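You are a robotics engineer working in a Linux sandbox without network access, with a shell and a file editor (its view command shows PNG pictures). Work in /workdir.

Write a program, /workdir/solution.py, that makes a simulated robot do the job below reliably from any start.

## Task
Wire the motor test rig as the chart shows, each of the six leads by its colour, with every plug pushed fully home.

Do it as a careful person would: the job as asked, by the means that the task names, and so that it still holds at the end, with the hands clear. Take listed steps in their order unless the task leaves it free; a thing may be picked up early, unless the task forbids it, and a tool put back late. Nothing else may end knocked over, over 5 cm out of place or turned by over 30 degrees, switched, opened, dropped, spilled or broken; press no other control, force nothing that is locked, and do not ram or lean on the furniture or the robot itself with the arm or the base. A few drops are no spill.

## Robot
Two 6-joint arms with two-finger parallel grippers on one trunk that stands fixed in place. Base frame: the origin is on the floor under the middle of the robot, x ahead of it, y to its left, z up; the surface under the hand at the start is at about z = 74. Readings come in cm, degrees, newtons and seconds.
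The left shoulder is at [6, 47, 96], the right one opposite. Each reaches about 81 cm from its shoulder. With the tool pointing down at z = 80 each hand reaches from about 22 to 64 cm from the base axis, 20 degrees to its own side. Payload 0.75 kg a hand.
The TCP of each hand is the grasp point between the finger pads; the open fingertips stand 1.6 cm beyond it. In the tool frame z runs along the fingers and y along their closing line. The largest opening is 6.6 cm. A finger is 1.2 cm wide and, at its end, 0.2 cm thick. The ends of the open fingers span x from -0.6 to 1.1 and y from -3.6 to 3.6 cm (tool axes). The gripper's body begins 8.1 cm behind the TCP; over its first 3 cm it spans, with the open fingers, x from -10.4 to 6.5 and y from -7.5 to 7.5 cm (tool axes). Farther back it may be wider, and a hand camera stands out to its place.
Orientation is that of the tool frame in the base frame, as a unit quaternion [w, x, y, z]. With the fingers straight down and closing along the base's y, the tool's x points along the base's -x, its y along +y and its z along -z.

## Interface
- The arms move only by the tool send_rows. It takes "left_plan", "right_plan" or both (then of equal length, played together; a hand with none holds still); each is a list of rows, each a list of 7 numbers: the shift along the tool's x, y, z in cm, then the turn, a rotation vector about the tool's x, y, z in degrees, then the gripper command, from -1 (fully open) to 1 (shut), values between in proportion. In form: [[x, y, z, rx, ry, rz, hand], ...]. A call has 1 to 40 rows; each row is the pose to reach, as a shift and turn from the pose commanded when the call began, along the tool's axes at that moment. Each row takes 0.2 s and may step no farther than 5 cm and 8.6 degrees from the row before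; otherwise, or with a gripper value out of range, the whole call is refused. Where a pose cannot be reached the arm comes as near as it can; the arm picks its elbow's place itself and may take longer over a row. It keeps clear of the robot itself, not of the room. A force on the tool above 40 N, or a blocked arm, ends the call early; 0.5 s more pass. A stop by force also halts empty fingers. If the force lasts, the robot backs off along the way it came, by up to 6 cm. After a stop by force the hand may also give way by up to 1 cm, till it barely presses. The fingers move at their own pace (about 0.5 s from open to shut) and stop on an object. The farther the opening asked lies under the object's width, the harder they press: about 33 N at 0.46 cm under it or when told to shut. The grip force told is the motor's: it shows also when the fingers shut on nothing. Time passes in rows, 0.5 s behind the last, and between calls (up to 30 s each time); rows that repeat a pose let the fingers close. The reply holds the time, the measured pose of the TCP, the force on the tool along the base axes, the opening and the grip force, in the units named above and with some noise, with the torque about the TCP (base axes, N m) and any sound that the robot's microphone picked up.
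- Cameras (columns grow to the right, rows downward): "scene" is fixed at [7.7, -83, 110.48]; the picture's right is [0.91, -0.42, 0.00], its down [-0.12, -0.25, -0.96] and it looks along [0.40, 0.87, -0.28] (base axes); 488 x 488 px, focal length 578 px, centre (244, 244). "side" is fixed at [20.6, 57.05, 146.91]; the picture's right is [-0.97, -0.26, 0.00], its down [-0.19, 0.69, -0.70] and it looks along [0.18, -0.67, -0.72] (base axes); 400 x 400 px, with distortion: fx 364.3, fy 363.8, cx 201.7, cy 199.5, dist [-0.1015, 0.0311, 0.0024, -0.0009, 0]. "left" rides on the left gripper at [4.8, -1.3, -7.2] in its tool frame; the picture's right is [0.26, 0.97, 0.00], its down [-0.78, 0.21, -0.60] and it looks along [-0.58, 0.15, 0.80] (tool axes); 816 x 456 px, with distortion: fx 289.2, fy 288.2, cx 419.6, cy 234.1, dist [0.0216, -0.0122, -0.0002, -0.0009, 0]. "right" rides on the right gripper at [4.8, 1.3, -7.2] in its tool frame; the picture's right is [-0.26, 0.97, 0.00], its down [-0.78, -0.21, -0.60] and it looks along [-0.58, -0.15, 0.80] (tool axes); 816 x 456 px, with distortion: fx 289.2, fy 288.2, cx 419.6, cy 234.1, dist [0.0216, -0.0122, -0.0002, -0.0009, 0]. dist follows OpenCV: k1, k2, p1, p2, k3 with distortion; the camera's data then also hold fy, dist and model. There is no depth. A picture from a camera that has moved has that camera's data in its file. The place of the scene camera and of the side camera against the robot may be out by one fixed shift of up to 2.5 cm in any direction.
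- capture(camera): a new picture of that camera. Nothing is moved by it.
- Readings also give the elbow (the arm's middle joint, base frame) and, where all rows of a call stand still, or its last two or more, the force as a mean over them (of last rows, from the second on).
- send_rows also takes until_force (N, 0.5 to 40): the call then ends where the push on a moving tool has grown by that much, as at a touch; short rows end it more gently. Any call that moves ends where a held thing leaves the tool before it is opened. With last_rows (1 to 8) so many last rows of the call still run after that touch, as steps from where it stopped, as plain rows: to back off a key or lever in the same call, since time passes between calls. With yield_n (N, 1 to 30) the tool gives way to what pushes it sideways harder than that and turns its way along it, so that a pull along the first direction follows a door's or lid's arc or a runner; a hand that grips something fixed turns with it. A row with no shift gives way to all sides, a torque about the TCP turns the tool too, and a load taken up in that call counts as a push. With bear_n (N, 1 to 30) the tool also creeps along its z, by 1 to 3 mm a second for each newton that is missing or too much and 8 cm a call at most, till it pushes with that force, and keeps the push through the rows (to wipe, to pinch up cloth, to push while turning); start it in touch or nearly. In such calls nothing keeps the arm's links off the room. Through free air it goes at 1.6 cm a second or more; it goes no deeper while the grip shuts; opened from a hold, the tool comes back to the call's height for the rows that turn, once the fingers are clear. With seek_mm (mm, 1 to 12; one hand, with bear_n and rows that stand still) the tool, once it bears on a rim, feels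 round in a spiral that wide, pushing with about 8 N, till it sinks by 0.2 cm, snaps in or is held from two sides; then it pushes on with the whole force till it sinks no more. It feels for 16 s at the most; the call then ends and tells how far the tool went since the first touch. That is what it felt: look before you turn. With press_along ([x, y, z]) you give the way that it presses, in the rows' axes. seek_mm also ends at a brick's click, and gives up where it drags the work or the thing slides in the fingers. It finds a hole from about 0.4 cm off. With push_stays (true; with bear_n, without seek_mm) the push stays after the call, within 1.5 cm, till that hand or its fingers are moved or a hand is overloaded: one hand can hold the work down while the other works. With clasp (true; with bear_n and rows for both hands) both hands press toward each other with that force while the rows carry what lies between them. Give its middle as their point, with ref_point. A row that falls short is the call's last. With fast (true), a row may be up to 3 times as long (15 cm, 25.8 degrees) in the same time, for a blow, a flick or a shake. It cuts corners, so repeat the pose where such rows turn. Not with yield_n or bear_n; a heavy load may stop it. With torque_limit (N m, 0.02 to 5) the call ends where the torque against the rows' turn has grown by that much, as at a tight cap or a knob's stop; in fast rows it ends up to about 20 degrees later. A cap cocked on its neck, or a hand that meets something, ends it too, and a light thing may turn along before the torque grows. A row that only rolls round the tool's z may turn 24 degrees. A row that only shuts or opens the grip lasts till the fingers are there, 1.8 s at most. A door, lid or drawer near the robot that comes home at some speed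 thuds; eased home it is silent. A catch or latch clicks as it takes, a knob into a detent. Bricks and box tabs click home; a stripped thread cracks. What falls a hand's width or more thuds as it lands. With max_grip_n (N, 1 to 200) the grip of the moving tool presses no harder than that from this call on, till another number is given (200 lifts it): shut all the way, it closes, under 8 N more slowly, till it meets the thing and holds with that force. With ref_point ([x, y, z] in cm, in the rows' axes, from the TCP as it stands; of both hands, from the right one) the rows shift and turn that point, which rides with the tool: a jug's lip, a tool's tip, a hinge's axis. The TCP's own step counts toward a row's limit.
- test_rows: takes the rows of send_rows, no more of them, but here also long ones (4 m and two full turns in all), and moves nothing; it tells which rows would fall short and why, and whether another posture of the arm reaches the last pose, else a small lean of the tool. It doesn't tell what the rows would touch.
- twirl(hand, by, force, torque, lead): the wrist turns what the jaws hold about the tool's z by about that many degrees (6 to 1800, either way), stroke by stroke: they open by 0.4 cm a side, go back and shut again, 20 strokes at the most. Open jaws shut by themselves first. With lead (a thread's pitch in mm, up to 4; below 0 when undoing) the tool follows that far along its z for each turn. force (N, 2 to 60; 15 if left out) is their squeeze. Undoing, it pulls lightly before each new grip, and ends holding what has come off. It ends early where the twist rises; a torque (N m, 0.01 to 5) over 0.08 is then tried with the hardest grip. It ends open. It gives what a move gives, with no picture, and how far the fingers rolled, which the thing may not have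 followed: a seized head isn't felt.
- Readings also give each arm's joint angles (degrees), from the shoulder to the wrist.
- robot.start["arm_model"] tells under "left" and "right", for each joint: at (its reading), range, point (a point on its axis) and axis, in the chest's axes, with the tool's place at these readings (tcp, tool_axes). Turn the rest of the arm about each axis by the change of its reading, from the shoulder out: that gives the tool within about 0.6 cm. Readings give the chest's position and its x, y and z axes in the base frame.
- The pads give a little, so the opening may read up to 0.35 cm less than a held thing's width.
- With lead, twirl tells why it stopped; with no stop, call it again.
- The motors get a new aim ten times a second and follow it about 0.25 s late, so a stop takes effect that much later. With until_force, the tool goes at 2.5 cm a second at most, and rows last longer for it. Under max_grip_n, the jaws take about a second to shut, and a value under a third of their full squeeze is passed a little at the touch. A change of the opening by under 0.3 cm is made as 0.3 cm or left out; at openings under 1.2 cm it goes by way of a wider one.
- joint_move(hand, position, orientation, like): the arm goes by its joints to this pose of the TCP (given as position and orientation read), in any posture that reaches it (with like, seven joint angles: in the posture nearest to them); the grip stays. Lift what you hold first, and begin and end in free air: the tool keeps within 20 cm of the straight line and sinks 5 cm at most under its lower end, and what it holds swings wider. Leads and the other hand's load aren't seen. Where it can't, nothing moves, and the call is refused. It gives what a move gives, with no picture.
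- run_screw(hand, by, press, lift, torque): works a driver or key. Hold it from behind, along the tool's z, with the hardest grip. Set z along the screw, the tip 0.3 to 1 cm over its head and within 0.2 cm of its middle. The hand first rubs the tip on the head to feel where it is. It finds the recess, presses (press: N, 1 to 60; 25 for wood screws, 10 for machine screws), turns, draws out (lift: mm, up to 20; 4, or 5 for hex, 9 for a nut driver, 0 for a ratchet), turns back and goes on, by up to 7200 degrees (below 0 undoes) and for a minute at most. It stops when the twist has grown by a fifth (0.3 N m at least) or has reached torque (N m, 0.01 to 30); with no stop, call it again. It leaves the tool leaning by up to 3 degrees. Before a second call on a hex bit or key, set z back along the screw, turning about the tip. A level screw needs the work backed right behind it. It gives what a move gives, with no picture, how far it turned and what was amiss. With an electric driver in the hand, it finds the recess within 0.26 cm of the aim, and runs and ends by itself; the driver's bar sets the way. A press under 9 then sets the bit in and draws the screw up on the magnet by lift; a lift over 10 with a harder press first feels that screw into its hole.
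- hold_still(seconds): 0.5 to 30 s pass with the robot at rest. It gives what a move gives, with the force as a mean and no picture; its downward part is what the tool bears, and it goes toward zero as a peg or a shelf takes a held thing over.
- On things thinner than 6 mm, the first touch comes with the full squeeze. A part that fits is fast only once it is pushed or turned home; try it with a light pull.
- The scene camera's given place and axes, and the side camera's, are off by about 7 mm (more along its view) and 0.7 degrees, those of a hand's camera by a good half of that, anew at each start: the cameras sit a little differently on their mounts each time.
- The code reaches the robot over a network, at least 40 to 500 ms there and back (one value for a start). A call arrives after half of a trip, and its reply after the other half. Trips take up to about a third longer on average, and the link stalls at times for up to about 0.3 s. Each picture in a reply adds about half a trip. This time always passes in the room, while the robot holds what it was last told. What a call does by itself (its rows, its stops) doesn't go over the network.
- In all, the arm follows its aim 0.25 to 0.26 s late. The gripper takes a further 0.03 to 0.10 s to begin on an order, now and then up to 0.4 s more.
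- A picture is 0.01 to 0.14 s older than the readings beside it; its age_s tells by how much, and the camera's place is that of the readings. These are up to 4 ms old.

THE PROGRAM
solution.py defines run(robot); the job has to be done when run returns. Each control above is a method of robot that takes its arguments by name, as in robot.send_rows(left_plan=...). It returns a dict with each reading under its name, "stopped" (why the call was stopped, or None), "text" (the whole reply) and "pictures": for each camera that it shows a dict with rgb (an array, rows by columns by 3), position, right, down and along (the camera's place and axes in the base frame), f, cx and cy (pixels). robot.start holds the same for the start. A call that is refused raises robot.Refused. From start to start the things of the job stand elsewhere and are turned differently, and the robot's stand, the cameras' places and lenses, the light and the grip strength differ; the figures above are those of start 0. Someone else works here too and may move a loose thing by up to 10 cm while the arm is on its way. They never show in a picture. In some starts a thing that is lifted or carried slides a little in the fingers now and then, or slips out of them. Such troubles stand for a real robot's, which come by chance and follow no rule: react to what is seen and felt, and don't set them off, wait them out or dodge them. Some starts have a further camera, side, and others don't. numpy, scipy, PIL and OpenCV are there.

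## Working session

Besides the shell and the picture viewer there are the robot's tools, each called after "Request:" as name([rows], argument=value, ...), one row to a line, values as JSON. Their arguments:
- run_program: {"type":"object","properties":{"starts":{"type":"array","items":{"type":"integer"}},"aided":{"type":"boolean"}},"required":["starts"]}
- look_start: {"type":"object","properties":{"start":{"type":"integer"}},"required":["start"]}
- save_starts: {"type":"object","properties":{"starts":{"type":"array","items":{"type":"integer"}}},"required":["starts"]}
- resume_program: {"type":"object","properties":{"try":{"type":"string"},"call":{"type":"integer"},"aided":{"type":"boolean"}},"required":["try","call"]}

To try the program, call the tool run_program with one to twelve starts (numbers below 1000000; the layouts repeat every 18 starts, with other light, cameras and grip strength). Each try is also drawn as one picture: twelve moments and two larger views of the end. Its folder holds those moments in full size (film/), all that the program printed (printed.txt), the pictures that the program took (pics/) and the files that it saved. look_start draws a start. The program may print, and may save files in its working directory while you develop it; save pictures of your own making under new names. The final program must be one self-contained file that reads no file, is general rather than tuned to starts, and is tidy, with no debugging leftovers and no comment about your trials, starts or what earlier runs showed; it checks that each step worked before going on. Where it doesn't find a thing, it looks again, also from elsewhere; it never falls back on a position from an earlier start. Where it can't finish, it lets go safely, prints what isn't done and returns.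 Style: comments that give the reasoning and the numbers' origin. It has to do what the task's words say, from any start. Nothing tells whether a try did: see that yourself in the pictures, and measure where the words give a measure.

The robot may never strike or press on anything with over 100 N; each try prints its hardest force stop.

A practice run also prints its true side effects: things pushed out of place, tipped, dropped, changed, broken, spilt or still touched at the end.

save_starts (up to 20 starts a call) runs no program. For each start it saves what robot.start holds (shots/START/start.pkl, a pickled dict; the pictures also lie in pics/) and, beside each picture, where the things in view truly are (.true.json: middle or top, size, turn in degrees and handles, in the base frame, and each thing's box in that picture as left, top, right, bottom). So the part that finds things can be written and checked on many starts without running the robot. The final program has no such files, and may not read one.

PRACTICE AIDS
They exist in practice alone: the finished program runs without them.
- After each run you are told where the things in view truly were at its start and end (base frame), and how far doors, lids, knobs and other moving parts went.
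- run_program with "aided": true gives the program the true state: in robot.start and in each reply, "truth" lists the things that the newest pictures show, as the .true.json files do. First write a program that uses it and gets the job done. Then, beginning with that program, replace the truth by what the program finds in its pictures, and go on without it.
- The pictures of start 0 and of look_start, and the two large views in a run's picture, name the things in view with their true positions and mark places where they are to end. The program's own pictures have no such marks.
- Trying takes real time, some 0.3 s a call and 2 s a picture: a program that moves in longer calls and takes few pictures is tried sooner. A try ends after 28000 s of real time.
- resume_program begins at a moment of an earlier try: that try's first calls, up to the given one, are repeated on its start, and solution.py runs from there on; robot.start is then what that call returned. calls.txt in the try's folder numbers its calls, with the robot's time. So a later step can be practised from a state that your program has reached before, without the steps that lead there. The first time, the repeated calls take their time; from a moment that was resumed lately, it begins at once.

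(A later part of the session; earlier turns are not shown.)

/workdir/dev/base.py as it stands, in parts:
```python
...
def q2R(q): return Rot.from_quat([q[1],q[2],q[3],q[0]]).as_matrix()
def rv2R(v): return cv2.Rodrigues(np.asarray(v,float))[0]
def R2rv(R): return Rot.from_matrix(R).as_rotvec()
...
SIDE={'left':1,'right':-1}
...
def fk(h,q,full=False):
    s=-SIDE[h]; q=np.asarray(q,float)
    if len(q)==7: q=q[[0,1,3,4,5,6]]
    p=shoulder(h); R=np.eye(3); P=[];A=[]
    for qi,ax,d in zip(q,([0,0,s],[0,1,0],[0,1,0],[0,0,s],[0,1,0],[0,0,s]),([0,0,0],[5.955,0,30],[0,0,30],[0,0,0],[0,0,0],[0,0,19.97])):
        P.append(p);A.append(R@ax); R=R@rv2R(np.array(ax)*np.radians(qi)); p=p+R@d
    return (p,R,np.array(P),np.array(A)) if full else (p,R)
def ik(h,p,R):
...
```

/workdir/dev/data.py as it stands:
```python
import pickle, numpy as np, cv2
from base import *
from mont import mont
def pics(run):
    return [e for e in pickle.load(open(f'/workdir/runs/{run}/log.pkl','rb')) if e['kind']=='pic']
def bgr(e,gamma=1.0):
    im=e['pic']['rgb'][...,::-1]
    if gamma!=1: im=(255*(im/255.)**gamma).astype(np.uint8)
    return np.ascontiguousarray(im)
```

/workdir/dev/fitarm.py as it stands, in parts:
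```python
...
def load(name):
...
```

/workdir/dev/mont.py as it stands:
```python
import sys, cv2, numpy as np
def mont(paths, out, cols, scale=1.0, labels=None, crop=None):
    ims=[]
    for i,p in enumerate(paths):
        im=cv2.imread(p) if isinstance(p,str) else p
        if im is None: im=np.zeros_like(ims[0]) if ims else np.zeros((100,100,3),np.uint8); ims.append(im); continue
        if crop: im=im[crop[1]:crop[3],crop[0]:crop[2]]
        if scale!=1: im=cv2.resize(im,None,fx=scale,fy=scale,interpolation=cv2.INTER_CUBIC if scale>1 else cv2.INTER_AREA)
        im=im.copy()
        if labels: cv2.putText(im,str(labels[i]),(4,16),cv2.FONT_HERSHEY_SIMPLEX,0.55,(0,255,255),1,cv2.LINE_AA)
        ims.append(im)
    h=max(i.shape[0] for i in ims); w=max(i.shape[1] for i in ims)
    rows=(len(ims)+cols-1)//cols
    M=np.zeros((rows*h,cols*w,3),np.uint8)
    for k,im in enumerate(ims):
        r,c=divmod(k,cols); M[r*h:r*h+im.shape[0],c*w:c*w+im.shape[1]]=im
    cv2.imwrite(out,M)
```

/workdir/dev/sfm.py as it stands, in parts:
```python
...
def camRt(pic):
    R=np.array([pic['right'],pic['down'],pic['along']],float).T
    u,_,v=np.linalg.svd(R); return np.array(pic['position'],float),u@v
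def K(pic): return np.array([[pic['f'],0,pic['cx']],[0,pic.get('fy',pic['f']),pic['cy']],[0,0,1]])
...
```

```bash
cd /workdir/dev; python3 -c "
from data import *
L=pickle.load(open('../runs/006_start9/log.pkl','rb'))
n=0
for e in L:
    if e['kind']=='move' and e['h']=='left':
        n+=1
        if n<13: continue
        r=e['r'];h='left'; q=np.array(r[h+'_joint angles'])[[0,1,3,4,5,6]]; qc=ik(h,*e['cmd'])
        p,R=fk(h,q)
        print(r['time_s'],'joint-cmd',q-qc,'pos err',np.array(r[h+'_position'])-e['cmd'][0],'fk-pos',p-r[h+'_position'],np.degrees(R2rv(R@q2R(r[h+'_orientation']).T)))
"; python3 -c "
from data import *
P=[e for e in pics('006_start9') if e['tag']=='finger']
mont([bgr(P[i],0.55)[::-1,::-1] for i in (0,3,5,6,9,14)],'../v/a.png',2,1)
"
```

```text
22.0 joint-cmd [-0.43 -0.58  0.3   0.66 -0.33 -0.9 ] pos err [0.22 0.2  0.27] fk-pos [-0.03 -0.03  0.07] [ 0.02 -0.03 -0.09]
22.7 joint-cmd [-0.68 -0.53  0.05  0.41 -0.58 -0.65] pos err [0.51 0.15 0.48] fk-pos [ 0.    0.02 -0.01] [ 0.09 -0.01 -0.  ]
23.5 joint-cmd [-0.43 -0.78  0.4  -0.14 -0.53  0.1 ] pos err [0.36 0.08 0.61] fk-pos [ 0.02  0.04 -0.01] [ 0.04  0.15 -0.01]
24.2 joint-cmd [-0.38 -0.63  0.15  0.01 -0.28 -0.25] pos err [0.35 0.1  0.59] fk-pos [-0.01 -0.01 -0.03] [-0.04  0.02 -0.02]
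25.0 joint-cmd [-0.43 -0.78 -0.1   0.26 -0.43 -0.5 ] pos err [ 0.49 -0.1   0.87] fk-pos [-0.06  0.01 -0.05] [ 0.07 -0.01 -0.11]
25.8 joint-cmd [-0.38 -0.93 -0.05  0.01 -0.58 -0.55] pos err [ 0.47 -0.21  0.96] fk-pos [-0.01  0.02  0.01] [ 0.1   0.1  -0.03]
26.5 joint-cmd [-0.23 -0.58 -0.1   0.26 -0.13 -0.2 ] pos err [ 0.27 -0.1   0.61] fk-pos [-0.03  0.   -0.01] [ 0.09  0.05 -0.13]
27.4 joint-cmd [-0.28 -0.53 -0.35  0.31 -0.08 -0.45] pos err [ 0.34 -0.15  0.68] fk-pos [-0.01 -0.01 -0.02] [-0.    0.1  -0.04]
28.1 joint-cmd [-0.33 -0.48 -0.3   0.26  0.07 -0.4 ] pos err [ 0.35 -0.11  0.66] fk-pos [-0.    0.07 -0.07] [0.08 0.13 0.05]
28.9 joint-cmd [-0.08 -0.23 -0.05  0.51  0.32 -0.45] pos err [-0.03 -0.    0.22] fk-pos [ 0.01  0.06 -0.05] [ 0.07  0.03 -0.01]
29.6 joint-cmd [ 0.17  0.02  0.2   0.26 -0.03 -0.1 ] pos err [-0.22 -0.05 -0.1 ] fk-pos [-0.03  0.01 -0.06] [ 0.08  0.15 -0.03]
30.4 joint-cmd [0.22 0.27 0.15 0.21 0.12 0.05] pos err [-0.3   0.05 -0.38] fk-pos [-0.01 -0.03 -0.01] [ 0.03 -0.02 -0.09]
31.1 joint-cmd [ 0.27  0.52 -0.2   0.46  0.47 -0.2 ] pos err [-0.34  0.02 -0.49] fk-pos [-0.01 -0.03  0.01] [-0.05  0.06 -0.11]
31.9 joint-cmd [ 0.02  0.77  0.05  0.41  0.02 -0.05] pos err [-0.25  0.13 -0.85] fk-pos [ 0.01  0.05 -0.01] [ 0.07 -0.01  0.06]
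32.7 joint-cmd [-0.03  1.02  0.1   0.46  0.07 -0.3 ] pos err [-0.25  0.26 -1.1 ] fk-pos [-0.01  0.03 -0.06] [ 0.15  0.08 -0.01]
33.5 joint-cmd [ 0.02  1.17 -0.05  0.71  0.32 -0.45] pos err [-0.33  0.35 -1.33] fk-pos [-0.01 -0.05  0.06] [ 0.06  0.04 -0.11]
34.2 joint-cmd [ 0.07  1.22  0.2   0.66  0.37 -0.4 ] pos err [-0.44  0.36 -1.46] fk-pos [-0.01  0.04 -0.  ] [ 0.02  0.04 -0.08]
35.1 joint-cmd [ 0.02  1.07  0.25  0.51  0.12 -0.25] pos err [-0.31  0.34 -1.28] fk-pos [-0.04 -0.01 -0.04] [ 0.12  0.06 -0.09]
35.9 joint-cmd [0.17 1.12 0.5  0.16 0.17 0.1 ] pos err [-0.49  0.33 -1.47] fk-pos [ 0.02  0.04 -0.  ] [ 0.07  0.06 -0.05]
36.6 joint-cmd [0.12 1.27 0.45 0.41 0.22 0.25] pos err [-0.44  0.46 -1.63] fk-pos [-0.05 -0.05 -0.01] [ 0.03  0.05 -0.06]
37.4 joint-cmd [ 0.17  1.32 -0.1   0.66  0.27 -0.3 ] pos err [-0.43  0.16 -1.44] fk-pos [ 0.01 -0.02  0.01] [-0.09  0.07 -0.01]
38.1 joint-cmd [0.22 1.17 0.15 0.51 0.22 0.15] pos err [-0.46  0.19 -1.36] fk-pos [-0.01 -0.03 -0.04] [ 0.04  0.08 -0.04]
38.9 joint-cmd [0.17 1.12 0.3  0.56 0.17 0.  ] pos err [-0.41  0.23 -1.45] fk-pos [-0.06 -0.01 -0.  ] [ 0.11  0.11 -0.12]
39.6 joint-cmd [ 0.12  1.37  0.15  0.81  0.22 -0.35] pos err [-0.44  0.27 -1.69] fk-pos [-0.03 -0.04  0.02] [ 0.02  0.08 -0.16]
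40.4 joint-cmd [ 0.07  1.32  0.3   0.46  0.17 -0.3 ] pos err [-0.38  0.3  -1.64] fk-pos [-0.    0.01 -0.02] [ 0.    0.07 -0.06]
41.1 joint-cmd [-0.18  1.07 -0.05  0.41  0.42 -0.45] pos err [-0.05  0.35 -1.14] fk-pos [-0.03  0.06 -0.05] [0.15 0.15 0.04]
42.0 joint-cmd [-0.23  0.72 -0.1   0.16 -0.03 -0.1 ] pos err [ 0.05  0.21 -0.78] fk-pos [0.04 0.02 0.06] [ 0.03 -0.07 -0.06]
42.7 joint-cmd [-0.18  0.47 -0.15  0.01 -0.28  0.05] pos err [ 0.17  0.09 -0.43] fk-pos [-0.03 -0.04  0.04] [ 0.05  0.02 -0.07]
43.5 joint-cmd [-0.33  0.22 -0.1   0.06 -0.33 -0.1 ] pos err [ 0.22  0.13 -0.2 ] fk-pos [ 0.03 -0.01  0.04] [ 0.05 -0.02 -0.01]
44.2 joint-cmd [-0.28 -0.03 -0.35  0.21 -0.08 -0.35] pos err [0.28 0.05 0.18] fk-pos [-0.   -0.05  0.03] [-0.01  0.01 -0.17]
45.0 joint-cmd [-0.23 -0.28 -0.1  -0.04 -0.33 -0.2 ] pos err [ 0.24 -0.1   0.38] fk-pos [ 0.02  0.05 -0.01] [-0.01  0.05  0.04]
45.8 joint-cmd [-0.28 -0.53 -0.35  0.21 -0.08 -0.15] pos err [ 0.31 -0.13  0.7 ] fk-pos [0.03 0.03 0.02] [ 0.06 -0.1  -0.09]
46.6 joint-cmd [-0.23 -0.48 -0.6   0.16  0.07 -0.4 ] pos err [ 0.38 -0.19  0.86] fk-pos [-0.01  0.01 -0.05] [0.14 0.07 0.04]
47.4 joint-cmd [-0.08 -0.63 -0.25 -0.09 -0.18 -0.05] pos err [ 0.27 -0.23  0.82] fk-pos [-0.03 -0.01 -0.02] [ 0.08  0.09 -0.08]
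48.1 joint-cmd [-0.23 -0.58 -0.4   0.16 -0.23 -0.1 ] pos err [ 0.34 -0.25  0.74] fk-pos [0.01 0.01 0.06] [-0.03  0.1   0.  ]
69.1 joint-cmd [-0.05  0.66 -0.   -0.08 -0.83  0.37] pos err [ 0.1  -0.24 -0.34] fk-pos [ 0.01  0.03 -0.03] [-0.02  0.05  0.01]
71.2 joint-cmd [-0.76 -0.23  1.1   0.7  -0.46 -0.96] pos err [-0.33  0.14 -0.47] fk-pos [0.01 0.05 0.01] [ 0.02 -0.01  0.07]
```

View /workdir/v/a.png

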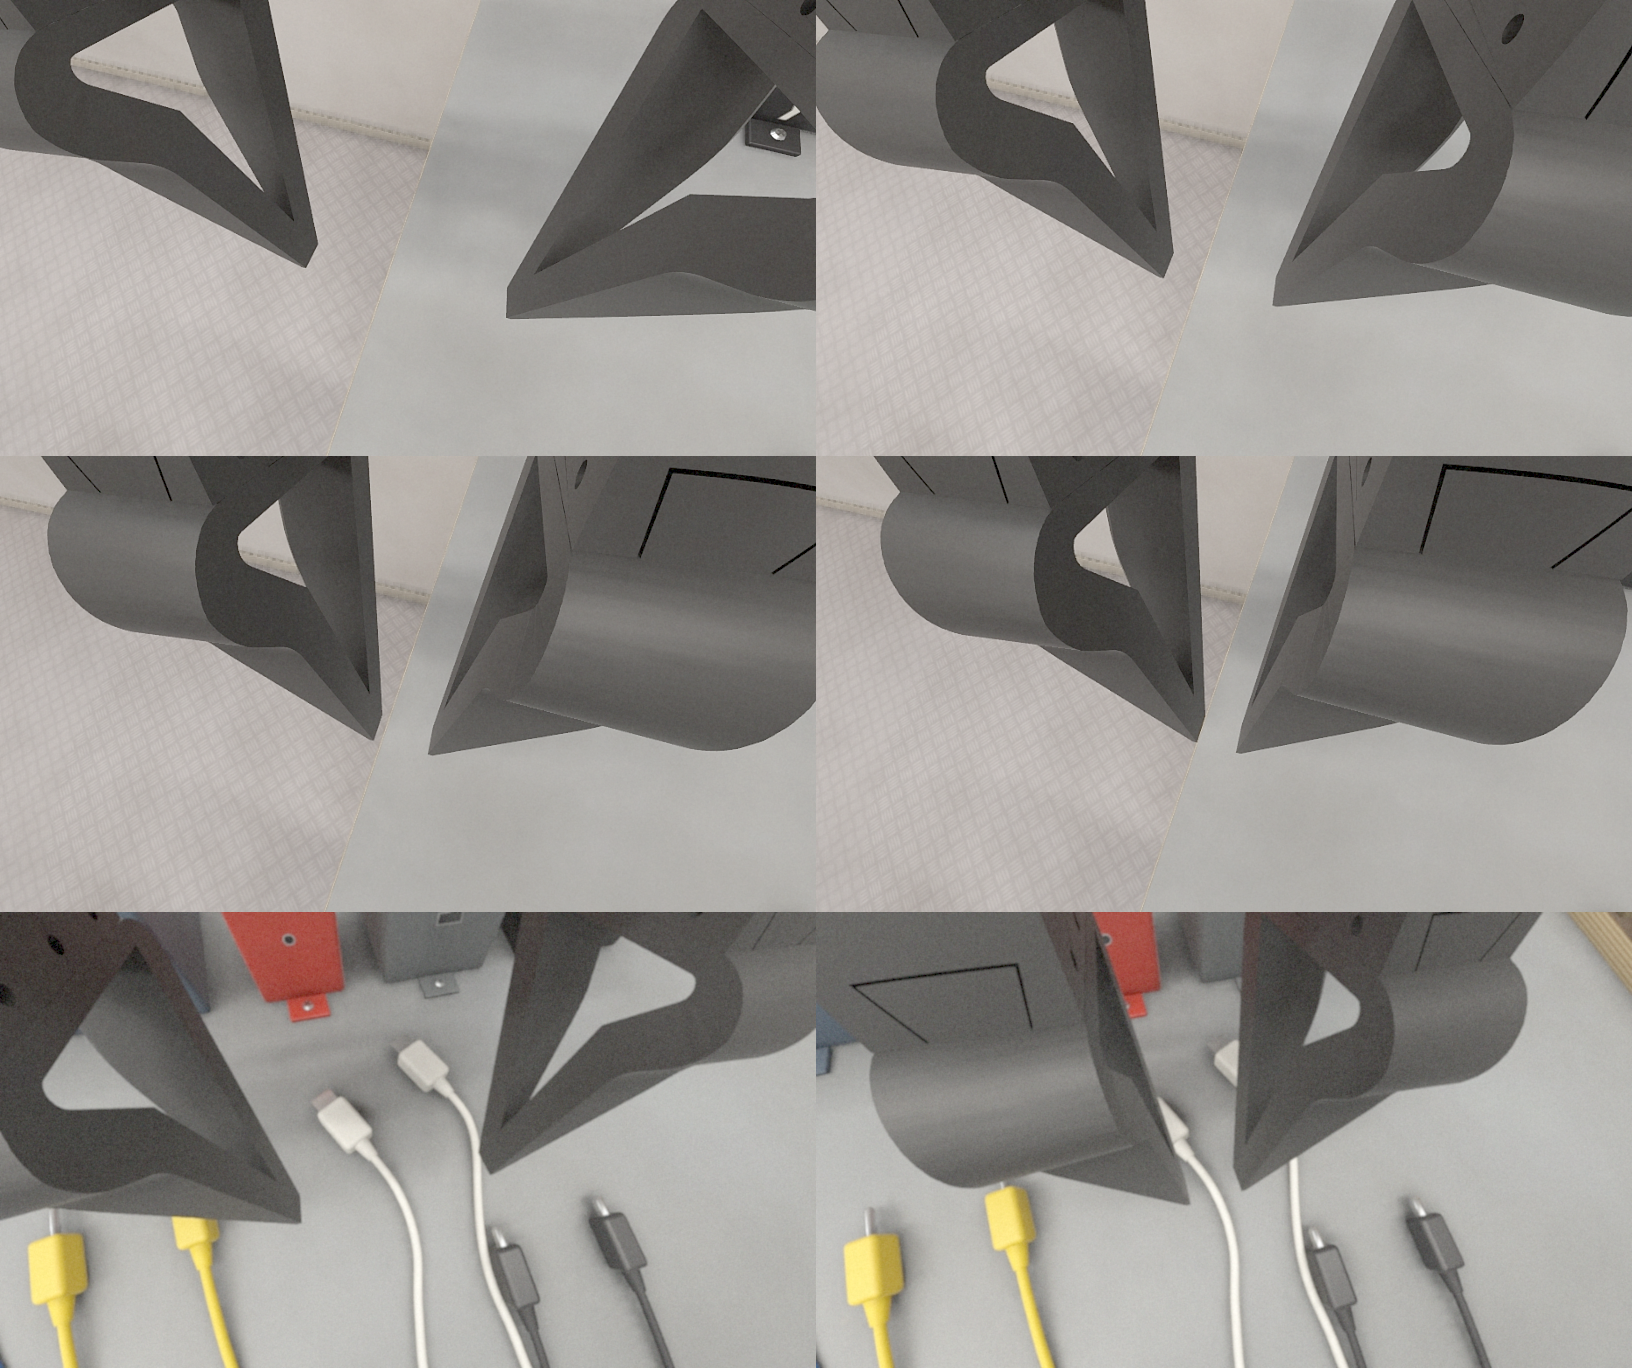

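```bash
cd /workdir/dev; cat > fing0.py <<'EOF'
from data import *
from sfm import camRt,K
from scipy.optimize import least_squares
CAL={('0','left'):[0.08,-0.51,-0.51,-0.61,0.2,0.2],('0','right'):[0.04,-0.17,-0.41,-0.08,0.5,-0.12],('9','left'):[-0.38,0.43,0.07,-0.55,0.28,0.01],('9','right'):[-0.02,-0.18,-0.37,-0.68,-0.36,0.07]}
def undist(pic):
    im=cv2.undistort(pic['rgb'],K(pic),np.array(pic['dist'],float)); return im
V=[];M={}
for s in ('0','9'):
    P=pics('006_start'+s)
    for h in SIDE:
        o=[];Rs=[]
        for e in P:
            if e['h']!=h: continue
            cp,cR=camRt(e['pic']); r=e['r']; R=q2R(r[h+'_orientation']); o.append(R.T@(cp-r[h+'_position'])); Rs.append(R.T@cR)
            V.append(((s,h),r[h+'_finger_gap'],undist(e['pic']),K(e['pic'])))
        y=np.array(CAL[s,h]); M[s,h]=(np.mean(o,0)+y[:3],rv2R(np.radians(y[3:]))@Rot.from_matrix(Rs).mean().as_matrix())
def proj(P,m,Kk):
    x=(P-m[0])@m[1]; return x[:,:2]/x[:,2:]*[Kk[0,0],Kk[1,1]]+Kk[:2,2]
if __name__=='__main__':
    # clicked points (in the turned pictures) for start 9 left: gap index 0,3,5
    def tri(obs):
        def res(x):
            return np.concatenate([proj(np.array([[x[0],sg*(x[1]+V[18+i][1]/2),x[2]]]),M['9','left'],V[18][3])[0]-[815-u,455-v] for i,sg,u,v in obs])
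        s=least_squares(res,[0,0,0.]); print(s.x,s.fun)
    tri([(0,-1,507,289),(0,1,317,243),(3,-1,461,277),(3,1,357,253),(5,1,382,258)])
    tri([(0,-1,506,317),(0,1,306,267),(3,-1,457,306),(3,1,348,278),(5,-1,429,299),(5,1,375,284)])
    tri([(0,-1,702,9),(3,-1,597,1)])
    tri([(0,-1,690,195),(0,1,180,111),(3,1,258,124),(3,-1,565,174)])
    tri([(0,-1,680,271),(0,1,160,165),(3,1,243,182),(3,-1,555,247),(5,1,295,191)])
    tri([(0,-1,535,273),(0,1,293,221),(3,1,340,231),(3,-1,479,260),(5,1,370,238)])
    tri([(3,-1,697,105),(5,-1,567,90),(3,1,135,45),(5,1,215,50)])
    tri([(5,1,68,32),(6,1,84,34)])
EOF
python3 fing0.py
```

```text
[-0.08  0.03  1.69] [ 0.13  1.47 -0.12 -0.86  0.54  0.15  0.54  0.09  1.05 -0.55]
[0.85 0.05 1.84] [ 0.91  0.13 -0.48 -1.01  0.39  1.06  0.78 -0.03  0.3   0.92  2.36 -0.28]
[-1.78  0.79 -5.48] [-0.01  0.12  0.01 -0.13]
[ 1.13  0.6  -4.31] [ 2.02  0.47  0.74  0.22  1.46  0.49 -0.72 -0.41]
[ 2.01  0.59 -3.83] [ 1.4   0.62 -1.63 -0.72  2.99  0.41  1.72  1.99  3.98 -0.92]
[ 0.23  0.24 -0.06] [ 0.74 -0.28 -0.67  0.49  0.54  0.44  1.4  -0.85  1.83  1.15]
[ 2.03  0.75 -5.9 ] [ 2.5  -2.5  -0.71 -2.04 -1.56  5.51  2.95  1.31]
[ 1.67  3.19 -5.7 ] [ 0.   -0.02 -0.    0.02]
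```

```bash
cd /workdir/dev; mkdir -p src; cat > src/10_geometry.py <<'EOF'
# ------------------------------------------------------------------ geometry
# Poses are 4 x 4 matrices, lengths are in cm, and angles in degrees unless marked otherwise.

def rot(vector):
    """Rotation matrix of a rotation vector in degrees."""
    return cv2.Rodrigues(np.radians(np.asarray(vector, float)))[0]


def rotvec(matrix):
    return Rotation.from_matrix(matrix).as_rotvec(degrees=True)


def pose(position=(0, 0, 0), rotation=None):
    out = np.eye(4)
    out[:3, 3] = position
    if rotation is not None:
        out[:3, :3] = rotation
    return out


def flat_pose(position, heading):
    return pose(position, rot([0, 0, heading]))


def apply(frame, points):
    return np.asarray(points, float) @ frame[:3, :3].T + frame[:3, 3]


def nudged(frame, twist):
    """The frame after a shift and a turn, both given in its own axes."""
    return frame @ pose(twist[:3], rot(twist[3:]))


def between(start, end):
    """The shift and turn that lead from one frame to the other, in the axes of the first."""
    step = inv(start) @ end
    return np.r_[step[:3, 3], rotvec(step[:3, :3])]


def heading_of(frame):
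    return np.degrees(np.arctan2(frame[1, 0], frame[0, 0]))


def wrapped(angle):
    return (angle + 180) % 360 - 180


def unit(vectors):
    return vectors / (norm(vectors, axis=-1, keepdims=True) + 1e-12)
EOF
cat > src/30_vision.py <<'EOF'
# ------------------------------------------------------------------ fitting solid models to pictures

class Solid:
    """A convex part: the hull of some points, grown by a radius.

    look says how its outline shows: EDGE as any change of colour, LINE as a thin light line, a colour
    direction as a step up along it towards the inside, and None if the part merely hides others.
    """

    def __init__(self, points, radius=0.0, look=EDGE, weight=1.0):
        self.points, self.radius, self.look, self.weight = np.array(points, float), radius, look, weight
        self.planes = None
        if np.linalg.matrix_rank(self.points - self.points[0], tol=1e-6) == 3:
            self.planes = np.unique(ConvexHull(self.points).equations.round(6), axis=0) - [0, 0, 0, radius]

    def outline(self, eye, step):
        """Points of the silhouette as seen from eye, with their outward normals."""
        rays = self.points - eye
        ahead = unit(unit(rays).mean(0))
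        side = unit(np.cross(ahead, [0.31, 0.53, 0.79]))
        flat = rays @ np.c_[side, np.cross(ahead, side)] / np.maximum(rays @ ahead, 1e-3)[:, None]
        order = cv2.convexHull((flat * 1e3).astype(np.float32), returnPoints=False)[:, 0]
        a, b = self.points[order], self.points[np.roll(order, -1)]
        normals = unit(np.cross(b - eye, a - eye))
        length = np.degrees(norm(np.cross(unit(a - eye), unit(b - eye)), axis=1))
        count = np.ceil(length / step - 0.25).astype(int).clip(0)
        which = np.repeat(np.arange(len(a)), count)
        share = (np.arange(len(which)) - np.repeat(np.cumsum(count) - count, count) + 0.5) / count[which]
        return a[which] + share[:, None] * (b - a)[which] + self.radius * normals[which], normals[which]

    def hides(self, eye, points, margin=0.0):
        """Which of the points lie behind or inside this part, grown by the margin."""
        if self.planes is None:
            return np.zeros(len(points), bool)
        outside = self.planes[:, :3] @ eye + self.planes[:, 3] - margin
        rate = (points - eye) @ self.planes[:, :3].T
        cross = -outside / np.where(np.abs(rate) < 1e-9, 1e-9, rate)
        enter = np.where(rate < 0, cross, 0).max(1)
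        return (enter < np.where(rate >= 0, cross, np.inf).min(1)) & (enter < 1)


def box(x, y, z, radius=0.0, **how):
    """A box with rounded edges, from its extent along each axis."""
    spans = [{low + radius, high - radius} if high > low else {low} for low, high in (x, y, z)]
    return Solid(list(itertools.product(*spans)), radius, **how)


def rod(axis, spans, centre=(0, 0, 0), **how):
    """A cylinder, cone or disc along an axis, from (place along it, radius) pairs."""
    angle = np.linspace(0, 2 * np.pi, 16, endpoint=False)
    rings = [np.c_[np.full(16, at), radius * np.cos(angle), radius * np.sin(angle)] for at, radius in spans]
    return Solid(np.roll(np.vstack(rings), axis, axis=1) + centre, **how)


class View:
    """A hand camera's picture, freed of distortion, with the joint angles and opening that go with it."""

    def __init__(self, picture, arm, joints, gap):
        self.arm, self.joints, self.gap = arm, joints, gap
        self.focal = np.array([picture["f"], picture.get("fy", picture["f"])], float)
        self.centre = np.array([picture["cx"], picture["cy"]], float)
        self.rgb = np.ascontiguousarray(picture["rgb"][..., :3])
        self.size = self.rgb.shape[1::-1]
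        lens = np.array([[self.focal[0], 0, self.centre[0]], [0, self.focal[1], self.centre[1]], [0, 0, 1]])
        maps = cv2.initUndistortRectifyMap(lens, np.array(picture.get("dist", np.zeros(5)), float), None, lens,
                                           self.size, cv2.CV_32FC1)
        self.rgb = cv2.remap(self.rgb, *maps, cv2.INTER_CUBIC, borderMode=cv2.BORDER_REPLICATE)
        self.refresh()

    def refresh(self):
        """Works out the camera's pose under the arm's present calibration."""
        self.tool = self.arm.forward(self.joints + self.arm.offsets)
        self.camera = self.tool @ self.arm.mount

    def pixels(self, local):
        return local[:, :2] / np.maximum(local[:, 2:], 1e-3) * self.focal + self.centre

    def project(self, points):
        return self.pixels(apply(inv(self.camera), points))

    def rays(self, pixels):
        return np.c_[(pixels - self.centre) / self.focal, np.ones(len(pixels))] @ self.camera[:3, :3].T

    def on_level(self, pixels, height):
        rays = self.rays(pixels)
        return self.camera[:3, 3] + rays * (height - self.camera[2, 3]) / np.minimum(rays[:, 2:], -1e-3)

    def colours(self, pixels):
        grid = np.atleast_3d(pixels).astype(np.float32) if pixels.ndim == 3 else pixels[None].astype(np.float32)
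        out = cv2.remap(self.rgb, grid, None, cv2.INTER_LINEAR, borderMode=cv2.BORDER_REPLICATE)
        return out.reshape(*pixels.shape[:-1], 3).astype(np.float32)

    def inside(self, pixels, border=4):
        return ((pixels > border) & (pixels < np.array(self.size) - 1 - border)).all(-1)

    def shows(self, points, margin=0.15):
        """Which points of the room are in the picture and not behind the fingers."""
        seen = self.inside(self.project(points))
        local, eye = apply(inv(self.tool), points), self.arm.mount[:3, 3]
        for side in (1, -1):
            mirror, shift = np.array([1, side, 1]), np.array([0, self.gap / 2, 0])
            for part in FINGER:
                seen &= ~part.hides(eye * mirror - shift, local * mirror - shift, margin)
        return seen


def edge_offsets(view, pixels, normals, looks, reach):
    """For each outline point, how many pixels outward the picture has its edge, and that edge's contrast."""
    steps = np.arange(-reach - 1.5, reach + 1.6, 0.5)
    line = pixels[:, None] + steps[:, None] * normals[:, None]
    along = normals[:, None, ::-1] * [1, -1]
    profile = sum(view.colours(line + k * along) for k in (-1, 0, 1)) / 3
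    profile = gaussian_filter1d(profile, 1.0 + reach / 8, axis=1)
    slope = profile[:, :-4] - profile[:, 4:]
    grey = profile.mean(2)
    response = np.einsum("nsc,nc->ns", slope, looks[:, :3])
    response += looks[:, 3:4] * norm(slope, axis=2) / np.sqrt(3)
    response += looks[:, 4:5] * (2 * grey[:, 2:-2] - grey[:, :-4] - grey[:, 4:]) * 2
    before, here, after, steps = response[:, :-2], response[:, 1:-1], response[:, 2:], steps[3:-3]
    # Of the peaks, a near and fairly strong one beats a far and somewhat stronger one.
    merit = np.where((here >= before) & (here > after), np.sqrt(here.clip(0)), 0) * np.exp(-0.7 * (steps / reach) ** 2)
    best = np.arange(len(pixels)), merit.argmax(1)
    bend = np.minimum(before[best] + after[best] - 2 * here[best], -1e-6)
    return steps[best[1]] + 0.25 * (before[best] - after[best]) / bend, np.where(merit[best] > 0, here[best], 0)


def visible_outline(view, solids, frame, step=0.6, fingers=True):
    """The outline points of a model that the view can see: points and normals in the model's frame, and their parts."""
    eye = apply(inv(frame), view.camera[:3, 3])
    shown = [k for k, solid in enumerate(solids) if solid.look is not None]
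    pieces = [solids[k].outline(eye, step) for k in shown]
    points, normals = (np.vstack([piece[k] for piece in pieces]) for k in (0, 1))
    owner = np.repeat(shown, [len(piece[0]) for piece in pieces])
    # Tested a little outside the outline and in front of it, so that the surface a part sits on does not hide it.
    probe = points + 0.05 * normals + 0.12 * unit(eye - points)
    keep = view.shows(apply(frame, points)) if fingers else view.inside(view.project(apply(frame, points)))
    for k, solid in enumerate(solids):
        keep &= (owner == k) | ~solid.hides(eye, probe)
    return points[keep], normals[keep], owner[keep]


def edge_rows(view, solids, frame, reach, **how):
    """Compares a model's outline with a picture.

    Gives for each outline point how its pixel moves with a nudge of the model, how far off the
    picture's edge is, how much it should count and which part it belongs to.
    """
    points, normals, owner = visible_outline(view, solids, frame, **how)
    if not len(points):
        return np.zeros((0, 6)), np.zeros(0), np.zeros(0), owner
    to_camera = inv(view.camera) @ frame
    local, across = apply(to_camera, points), normals @ to_camera[:3, :2].T[[0, 1]].T if False else (normals @ to_camera[:3, :3].T)[:, :2]
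    looks = np.array([solid.look or (0,) * 5 for solid in solids], float)[owner]
    offset, contrast = edge_offsets(view, view.pixels(local), unit(across), looks, reach)
    scale = view.focal[0] / (local[:, 2] * norm(across, axis=1))
    motion = scale[:, None] * np.c_[normals, np.radians(np.cross(points, normals))]
    # Steps of under 4 grey levels are grain; from 15 on an edge counts in full.
    weight = ((contrast - 4) / 11).clip(0, 1) * np.array([solid.weight for solid in solids])[owner]
    return motion, offset, weight, owner


class Fit(NamedTuple):
    frame: np.ndarray
    share: float        # the share of the visible outline that lies on an edge of the picture
    count: int          # the number of visible outline points
    spread: np.ndarray  # what is left of the uncertainty, as a standard deviation of each of the six nudges


def fit_model(views, solids, frame, sigma, reaches=(6, 4, 3, 2, 2), prior=None, **how):
    """Moves a model until its outline lies on the edges of the pictures.

    solids is a list of parts, or a function that gives one for a view. sigma says how far the pose may
    stray from the prior along and about each of its own axes.
    """
    prior = frame if prior is None else prior
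    stiffness = np.diag(1 / np.square(sigma))
    for reach in reaches:
        rows = [edge_rows(view, solids(view) if callable(solids) else solids, frame, reach, **how) for view in views]
        motion, offset, weight = (np.concatenate([row[k] for row in rows]) for k in range(3))
        step, back, left = np.zeros(6), between(frame, prior), offset
        for _ in range(4):
            # Neighbouring points share their errors, so each is trusted to no better than a pixel.
            robust = weight / (1 + (left / (0.3 * reach)) ** 2) ** 2 / max(1, 0.3 * reach) ** 2
            normal = motion.T @ (robust[:, None] * motion) + stiffness
            step = np.linalg.solve(normal, motion.T @ (robust * offset) + stiffness @ back)
            left = offset - motion @ step
        frame = nudged(frame, step)
    share = float(np.sum((weight > 0.15) * np.exp(-0.5 * left ** 2)) / max(len(left), 1))
    return Fit(frame, share, len(left), np.sqrt(np.diag(inv(normal))))
EOF
python3 - <<'EOF'
import re
p='/workdir/dev/src/30_vision.py'; s=open(p).read()
s=s.replace("""    local, across = apply(to_camera, points), normals @ to_camera[:3, :2].T[[0, 1]].T if False else (normals @ to_camera[:3, :3].T)[:, :2]
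""","""    local, across = apply(to_camera, points), normals @ to_camera[:2, :3].T
""")
s=s.replace("""        grid = np.atleast_3d(pixels).astype(np.float32) if pixels.ndim == 3 else pixels[None].astype(np.float32)
""","""        grid = (pixels if pixels.ndim == 3 else pixels[None]).astype(np.float32)
""")
open(p,'w').write(s)
EOF
cat > src/00_head.py <<'EOF'
"""Wires the motor test rig."""
import itertools
from typing import NamedTuple

import cv2
import numpy as np
from numpy.linalg import inv, norm
from scipy.ndimage import gaussian_filter1d
from scipy.spatial import ConvexHull
from scipy.spatial.transform import Rotation

TABLE = 74.0

# How an outline shows in a picture: weights of the step in red, green and blue towards the inside,
# of a step of any colour, and of a thin light line.
EDGE = (0, 0, 0, 1, 0)
LINE = (0, 0, 0, 0, 1)
LIGHT = (1 / 3, 1 / 3, 1 / 3, 0, 0)
DARK = (-1 / 3, -1 / 3, -1 / 3, 0, 0)
EOF
cat > src/20_arm.py <<'EOF'
# ------------------------------------------------------------------ one arm's kinematics

class Kinematics:
    """One arm's chain, taken from the arm model, and what is known of the errors in its readings.

    The true joint angles are the read ones plus constant offsets, and the camera sits on the true
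    tool at the pose mount. Both start from the given values and are calibrated from pictures.
    """

    def __init__(self, hand, start):
        self.hand, self.side = hand, 1 if hand == "left" else -1
        model = start["arm_model"][hand]
        used = [k for k, (low, high) in enumerate(model["range"]) if high > low]
        self.limits = np.array(model["range"], float)[used]
        points = np.array(model["point"], float)[used]
        self.shoulder = points[1] + np.round(start["chest position"], 1)
        self.upper, self.fore = norm(points[2] - points[1]), norm(points[4] - points[2])
        self.wrist = norm(np.array(model["tcp"]) - points[4])
        bend = np.degrees(np.arccos(unit(points[2] - points[1]) @ unit(points[4] - points[2])))
        self.crook = model["at"][used[2]] - bend  # the elbow's reading when the arm is straight
        self.offsets = np.zeros(6)
        self.given_mount = inv(read_pose(start, hand)) @ camera_pose(start["pictures"][hand])
        self.mount = self.given_mount.copy()

    def forward(self, joints):
        waist, shoulder, elbow, roll, pitch, spin = joints
        upper = rot([0, 0, -self.side * waist]) @ rot([0, shoulder + self.crook, 0])
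        fore = upper @ rot([0, elbow - self.crook, 0])
        tool = fore @ rot([0, 0, -self.side * roll]) @ rot([0, pitch, 0]) @ rot([0, 0, -self.side * spin])
        return pose(self.shoulder + self.upper * upper[:, 2] + self.fore * fore[:, 2] + self.wrist * tool[:, 2], tool)

    def inverse(self, tool):
        """The joint angles for a tool pose, with the elbow up and the wrist bent down."""
        to_wrist = tool[:3, 3] - self.wrist * tool[:3, 2] - self.shoulder
        waist = np.degrees(np.arctan2(to_wrist[1], to_wrist[0]))
        cosine = (to_wrist @ to_wrist - self.upper ** 2 - self.fore ** 2) / (2 * self.upper * self.fore)
        bend = np.arccos(np.clip(cosine, -1, 1))
        lean = np.arctan2(norm(to_wrist[:2]), to_wrist[2]) - np.arctan2(self.fore * np.sin(bend),
                                                                      self.upper + self.fore * np.cos(bend))
        rest = (rot([0, 0, waist]) @ rot([0, np.degrees(lean + bend), 0])).T @ tool[:3, :3]
        roll, spin = np.degrees([np.arctan2(rest[1, 2], rest[0, 2]), np.arctan2(rest[2, 1], -rest[2, 0])])
        return np.array([-self.side * waist, np.degrees(lean) - self.crook, np.degrees(bend) + self.crook,
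                         -self.side * roll, np.degrees(np.arccos(np.clip(rest[2, 2], -1, 1))), -self.side * spin])

    def slack(self, tool):
        """How far the wrist stays short of the straight arm's length at this pose."""
        return self.upper + self.fore - norm(tool[:3, 3] - self.wrist * tool[:3, 2] - self.shoulder)

    def view(self, picture, gap):
        # The camera's reading has finer steps than the tool's, so the joint angles are taken from it.
        return View(picture, self, self.inverse(camera_pose(picture) @ inv(self.given_mount)), gap)


def read_pose(reply, hand):
    w, x, y, z = reply[hand + "_orientation"]
    return pose(reply[hand + "_position"], Rotation.from_quat([x, y, z, w]).as_matrix())


def camera_pose(picture):
    axes = np.array([picture["right"], picture["down"], picture["along"]], float).T
    return pose(picture["position"], Rotation.from_matrix(axes).as_matrix())
EOF
cat > lib.py <<'EOF'
"""dev loader: executes the src parts in one namespace"""
import glob as _g, os as _os
for _f in sorted(_g.glob('/workdir/dev/src/*.py')):
    exec(compile(open(_f).read(),_f,'exec'))
import pickle
np.set_printoptions(precision=2,suppress=True,linewidth=170)
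from mont import mont
def start_of(n): return pickle.load(open(f'/workdir/shots/{n}/start.pkl','rb'))
def oldpics(run): return [e for e in pickle.load(open(f'/workdir/runs/{run}/log.pkl','rb')) if e['kind']=='pic']
def draw(view,items,scale=2,gamma=0.7,crop=None,flip=True,pad=25,**how):
    im=(255*(view.rgb[...,::-1]/255.)**gamma).astype(np.uint8)
    im=cv2.resize(im,None,fx=scale,fy=scale,interpolation=cv2.INTER_CUBIC); allp=[]
    for k,(solids,frame) in enumerate(items):
        p,n,o=visible_outline(view,solids,frame,**how)
        if not len(p): continue
        uv=(view.project(apply(frame,p))+0.5)*scale-0.5; allp.append(uv)
        for u in uv: cv2.circle(im,(int(round(u[0]*16)),int(round(u[1]*16))),12,[(0,255,255),(255,0,255),(255,255,0)][k%3],-1,cv2.LINE_AA,4)
    if crop=='auto' and allp:
        a=np.vstack(allp); lo=np.maximum(a.min(0)-pad*scale,0).astype(int); hi=(a.max(0)+pad*scale).astype(int); im=im[lo[1]:hi[1],lo[0]:hi[0]]
    elif isinstance(crop,tuple): im=im[int(max(crop[1],0)*scale):int(crop[3]*scale),int(max(crop[0],0)*scale):int(crop[2]*scale)]
    return np.ascontiguousarray(im[::-1,::-1]) if flip else im
EOF
cat > fing1.py <<'EOF'
from lib import *
import lib
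CAL={('0','left'):[0.08,-0.51,-0.51,-0.61,0.2,0.2],('0','right'):[0.04,-0.17,-0.41,-0.08,0.5,-0.12],('9','left'):[-0.38,0.43,0.07,-0.55,0.28,0.01],('9','right'):[-0.02,-0.18,-0.37,-0.68,-0.36,0.07]}
lib.FINGER=[]
cams=[]
for s in ('0','9'):
    P=oldpics('006_start'+s); st=start_of(s)
    for h in ('left','right'):
        a=Kinematics(h,st); y=np.array(CAL[s,h]); print(a.upper,a.fore,a.wrist,a.crook,a.shoulder)
        V=[a.view(e['pic'],e['r'][h+'_finger_gap']) for e in P if e['h']==h]
        a.mount=pose(a.mount[:3,3]+y[:3],rot(y[3:])@a.mount[:3,:3])
        for v in V: v.tool=np.eye(4); v.camera=a.mount
        cams.append([a,V,np.eye(4)])
def tipmodel(x,gap):
    # front inner edge, tip, back outer edge
    pts=np.array([[x[0],x[1],x[2]],[x[3],x[4],x[5]],[x[6],x[7],-4.5],[x[8],x[9],-2.0],[x[10],x[11],x[12]],[x[13],x[14],x[15]]])
    out=[]
    for side in (1,-1):
        q=(pts+[0,gap/2,0])*[1,side,1]
        out+=[Solid(q[[0,2]],look=DARK),Solid(q[[0,1]],look=DARK),Solid(q[[4,3]],look=DARK)]
    return out
x=np.array([-0.08,0.03,1.69,0.85,0.05,1.84,-1.55,0.69,1.6,1.9,0.85,0.2,1.84,0,0,0])
if __name__=='__main__':
    ims=[]
    for c in cams[2:]:
        for i in (0,5): ims.append(draw(c[1][i],[(tipmodel(x,c[1][i].gap),c[2])],1,fingers=False))
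    mont(ims,'../v/a.png',2)
EOF
python3 fing1.py
```

```text
30.580753751338438 30.000336664777617 19.97266882517206 11.225921998697835 [ 6. 47. 96.]
30.581808318018084 29.992123966134844 19.981691620080614 11.258437042636473 [  6. -47.  96.]
30.58924157281445 29.99372767763287 19.973357254102275 11.219029194958068 [ 6. 47. 96.]
30.586398938090113 30.001468297401708 19.97169246708951 11.22794105080358 [  6. -47.  96.]
```

View /workdir/v/a.png

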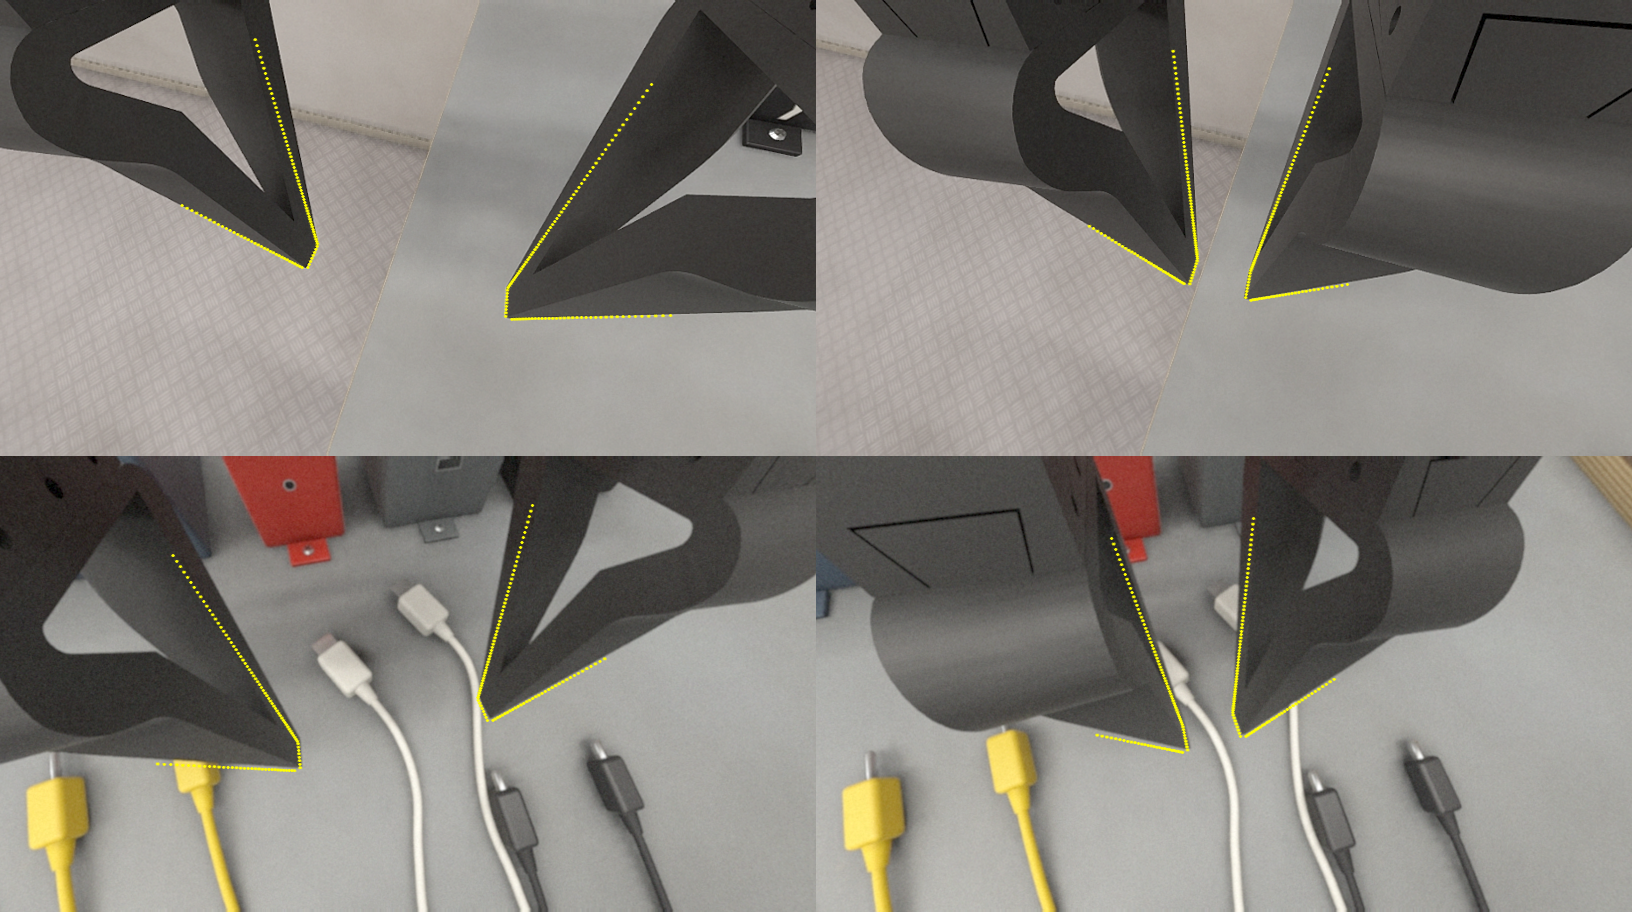

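```bash
cd /workdir/dev; cat > shapefit.py <<'EOF'
from lib import *
def bary(solid,P,N):
    """for outline points: two vertices and share"""
    Q=P-solid.radius*N; V=solid.points
    h=np.abs(np.einsum('nvk,nk->nv',V[None]-Q[:,None],N)); o=np.argsort(h,1)[:,:2]
    a,b=V[o[:,0]],V[o[:,1]]; t=((Q-a)*(b-a)).sum(1)/np.maximum(((b-a)**2).sum(1),1e-9)
    return o,t.clip(0,1)
def shape_fit(model,x,xsig,groups,reaches,verbose=True,**how):
    """groups: list of dict(views, frame, prior, sigma[, key]); model(x,view,group)->solids"""
    x=np.array(x,float); x0=x.copy(); nx=len(x); n=nx+6*len(groups)
    for reach in reaches:
        J=[];r=[];w=[]
        for gi,g in enumerate(groups):
            cache={}
            for v in g['views']:
                key=g.get('cachekey',lambda v:0)(v)
                if key not in cache:
                    S=model(x,v,g); cache[key]=(S,[model(x+1e-3*np.eye(nx)[k],v,g) for k in range(nx)])
                S,Sd=cache[key]
                P,N,own=visible_outline(v,S,g['frame'],**how)
                if not len(P): continue
                m,off,wt,own=edge_rows(v,S,g['frame'],reach,**how)
                sc=norm(m[:,:3],axis=1); Jx=np.zeros((len(P),n)); Jx[:,nx+6*gi:nx+6*gi+6]=m
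                for k in np.unique(own):
                    i=own==k; o,t=bary(S[k],P[i],N[i])
                    for j in range(nx):
                        if len(Sd[j][k].points)!=len(S[k].points): continue
                        d=(Sd[j][k].points-S[k].points)/1e-3; dr=(Sd[j][k].radius-S[k].radius)/1e-3
                        if dr==0 and not d.any(): continue
                        Jx[i,j]=sc[i]*(((d[o[:,0]]*(1-t[:,None])+d[o[:,1]]*t[:,None])*N[i]).sum(1)+dr)
                J.append(Jx);r.append(off);w.append(wt)
        J=np.vstack(J);r=np.concatenate(r);w=np.concatenate(w)
        st=1/np.square(np.r_[xsig*np.ones(nx),np.concatenate([g['sigma'] for g in groups])])
        back=np.r_[x0-x,np.concatenate([between(g['frame'],g['prior']) for g in groups])]
        left=r
        for _ in range(5):
            rb=w/(1+(left/(0.3*reach))**2)**2/max(1,0.3*reach)**2
            H=J.T@(rb[:,None]*J)+np.diag(st); d=np.linalg.solve(H,J.T@(rb*r)+st*back); left=r-J@d
        x+=d[:nx]
        for gi,g in enumerate(groups): g['frame']=nudged(g['frame'],d[nx+6*gi:nx+6*gi+6])
        if verbose: print(reach,len(r),'med',np.median(np.abs(left[w>0.3])).round(3),'share',np.mean((w>0.15)&(np.abs(left)<1)).round(2))
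    return x,np.sqrt(np.diag(inv(H)))[:nx]
EOF
cat > fing2.py <<'EOF'
from fing1 import *
from shapefit import *
def model(x,v,g):
    pts=np.array([[x[0],x[1],x[2]],[x[3],x[4],x[5]],[x[6],x[7],-4.5],[x[8],x[9],-1.0],[x[10],x[11],x[5]]])
    out=[]
    for side in (1,-1):
        q=(pts+[0,v.gap/2,0])*[1,side,1]
        for i,j in ((0,2),(0,1),(4,3)): out.append(Solid([q[i]+(q[j]-q[i])*0.04,q[j]+(q[i]-q[j])*0.04],look=EDGE))
    return out
x=[-0.08,0.03,1.69,0.85,0.05,1.84,-1.55,0.3,1.4,1.45,0.85,0.1]
G=[dict(views=[v for v in c[1] if v.gap>1],frame=np.eye(4),prior=np.eye(4),sigma=[0.01,0.01,0.01,0.02,0.02,3],cachekey=lambda v:v.gap) for c in cams]
x,s=shape_fit(model,x,0.5,G,[16,12,12,8,8,6,4,3,2,2],fingers=False,step=1.0)
print(np.round(x,3).tolist(),s)
for g in G: print(between(np.eye(4),g['frame']))
for g in G: g['sigma']=[0.1,0.1,0.1,0.5,0.5,3]
x,s=shape_fit(model,x,0.5,G,[3,2,2],fingers=False,step=1.0)
print(np.round(x,3).tolist(),s)
for g in G: print(between(np.eye(4),g['frame']))
ims=[]
for g in G[1:3]:
    for i in (0,5): ims.append(draw(g['views'][i],[(model(x,g['views'][i],g),g['frame'])],1,fingers=False))
mont(ims,'../v/a.png',2)
EOF
time python3 fing2.py | tail -n +5
```

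```text
16 5500 med 0.629 share 0.66
12 5596 med 0.489 share 0.78
12 5630 med 0.492 share 0.79
8 5624 med 0.319 share 0.9
8 5602 med 0.311 share 0.91
6 5600 med 0.231 share 0.95
4 5594 med 0.163 share 0.96
3 5584 med 0.142 share 0.96
2 5584 med 0.152 share 0.96
2 5584 med 0.151 share 0.96
[-0.159, 0.002, 1.701, 0.854, 0.015, 1.73, -2.366, 0.611, 1.371, 1.351, 0.817, 0.188] [0.01 0.   0.02 0.5  0.01 0.03 0.01 0.   0.01 0.02 0.01 0.03]
[-0.03 -0.2   0.02 -0.01  0.01  0.56]
[-0.01  0.11  0.01 -0.01  0.01 -0.12]
[ 0.04  0.02  0.    0.03 -0.   -0.05]
[-0.   -0.07 -0.03 -0.01 -0.01  0.01]
3 5586 med 0.096 share 0.96
2 5588 med 0.093 share 0.96
2 5588 med 0.092 share 0.96
[-0.133, -0.009, 1.65, 0.856, 0.003, 1.676, -2.401, 0.622, 1.365, 1.367, 0.833, 0.198] [0.05 0.   0.05 0.5  0.01 0.06 0.06 0.01 0.05 0.03 0.05 0.03]
[-0.04 -0.22  0.02 -0.08  0.1   0.11]
[-0.01  0.11  0.02 -0.09  0.14 -0.05]
[ 0.05  0.02 -0.    0.26 -0.05  0.09]
[-0.   -0.07 -0.05 -0.18 -0.18 -0.13]
real	0m1.991s
user	0m3.566s
sys	0m0.072s
```

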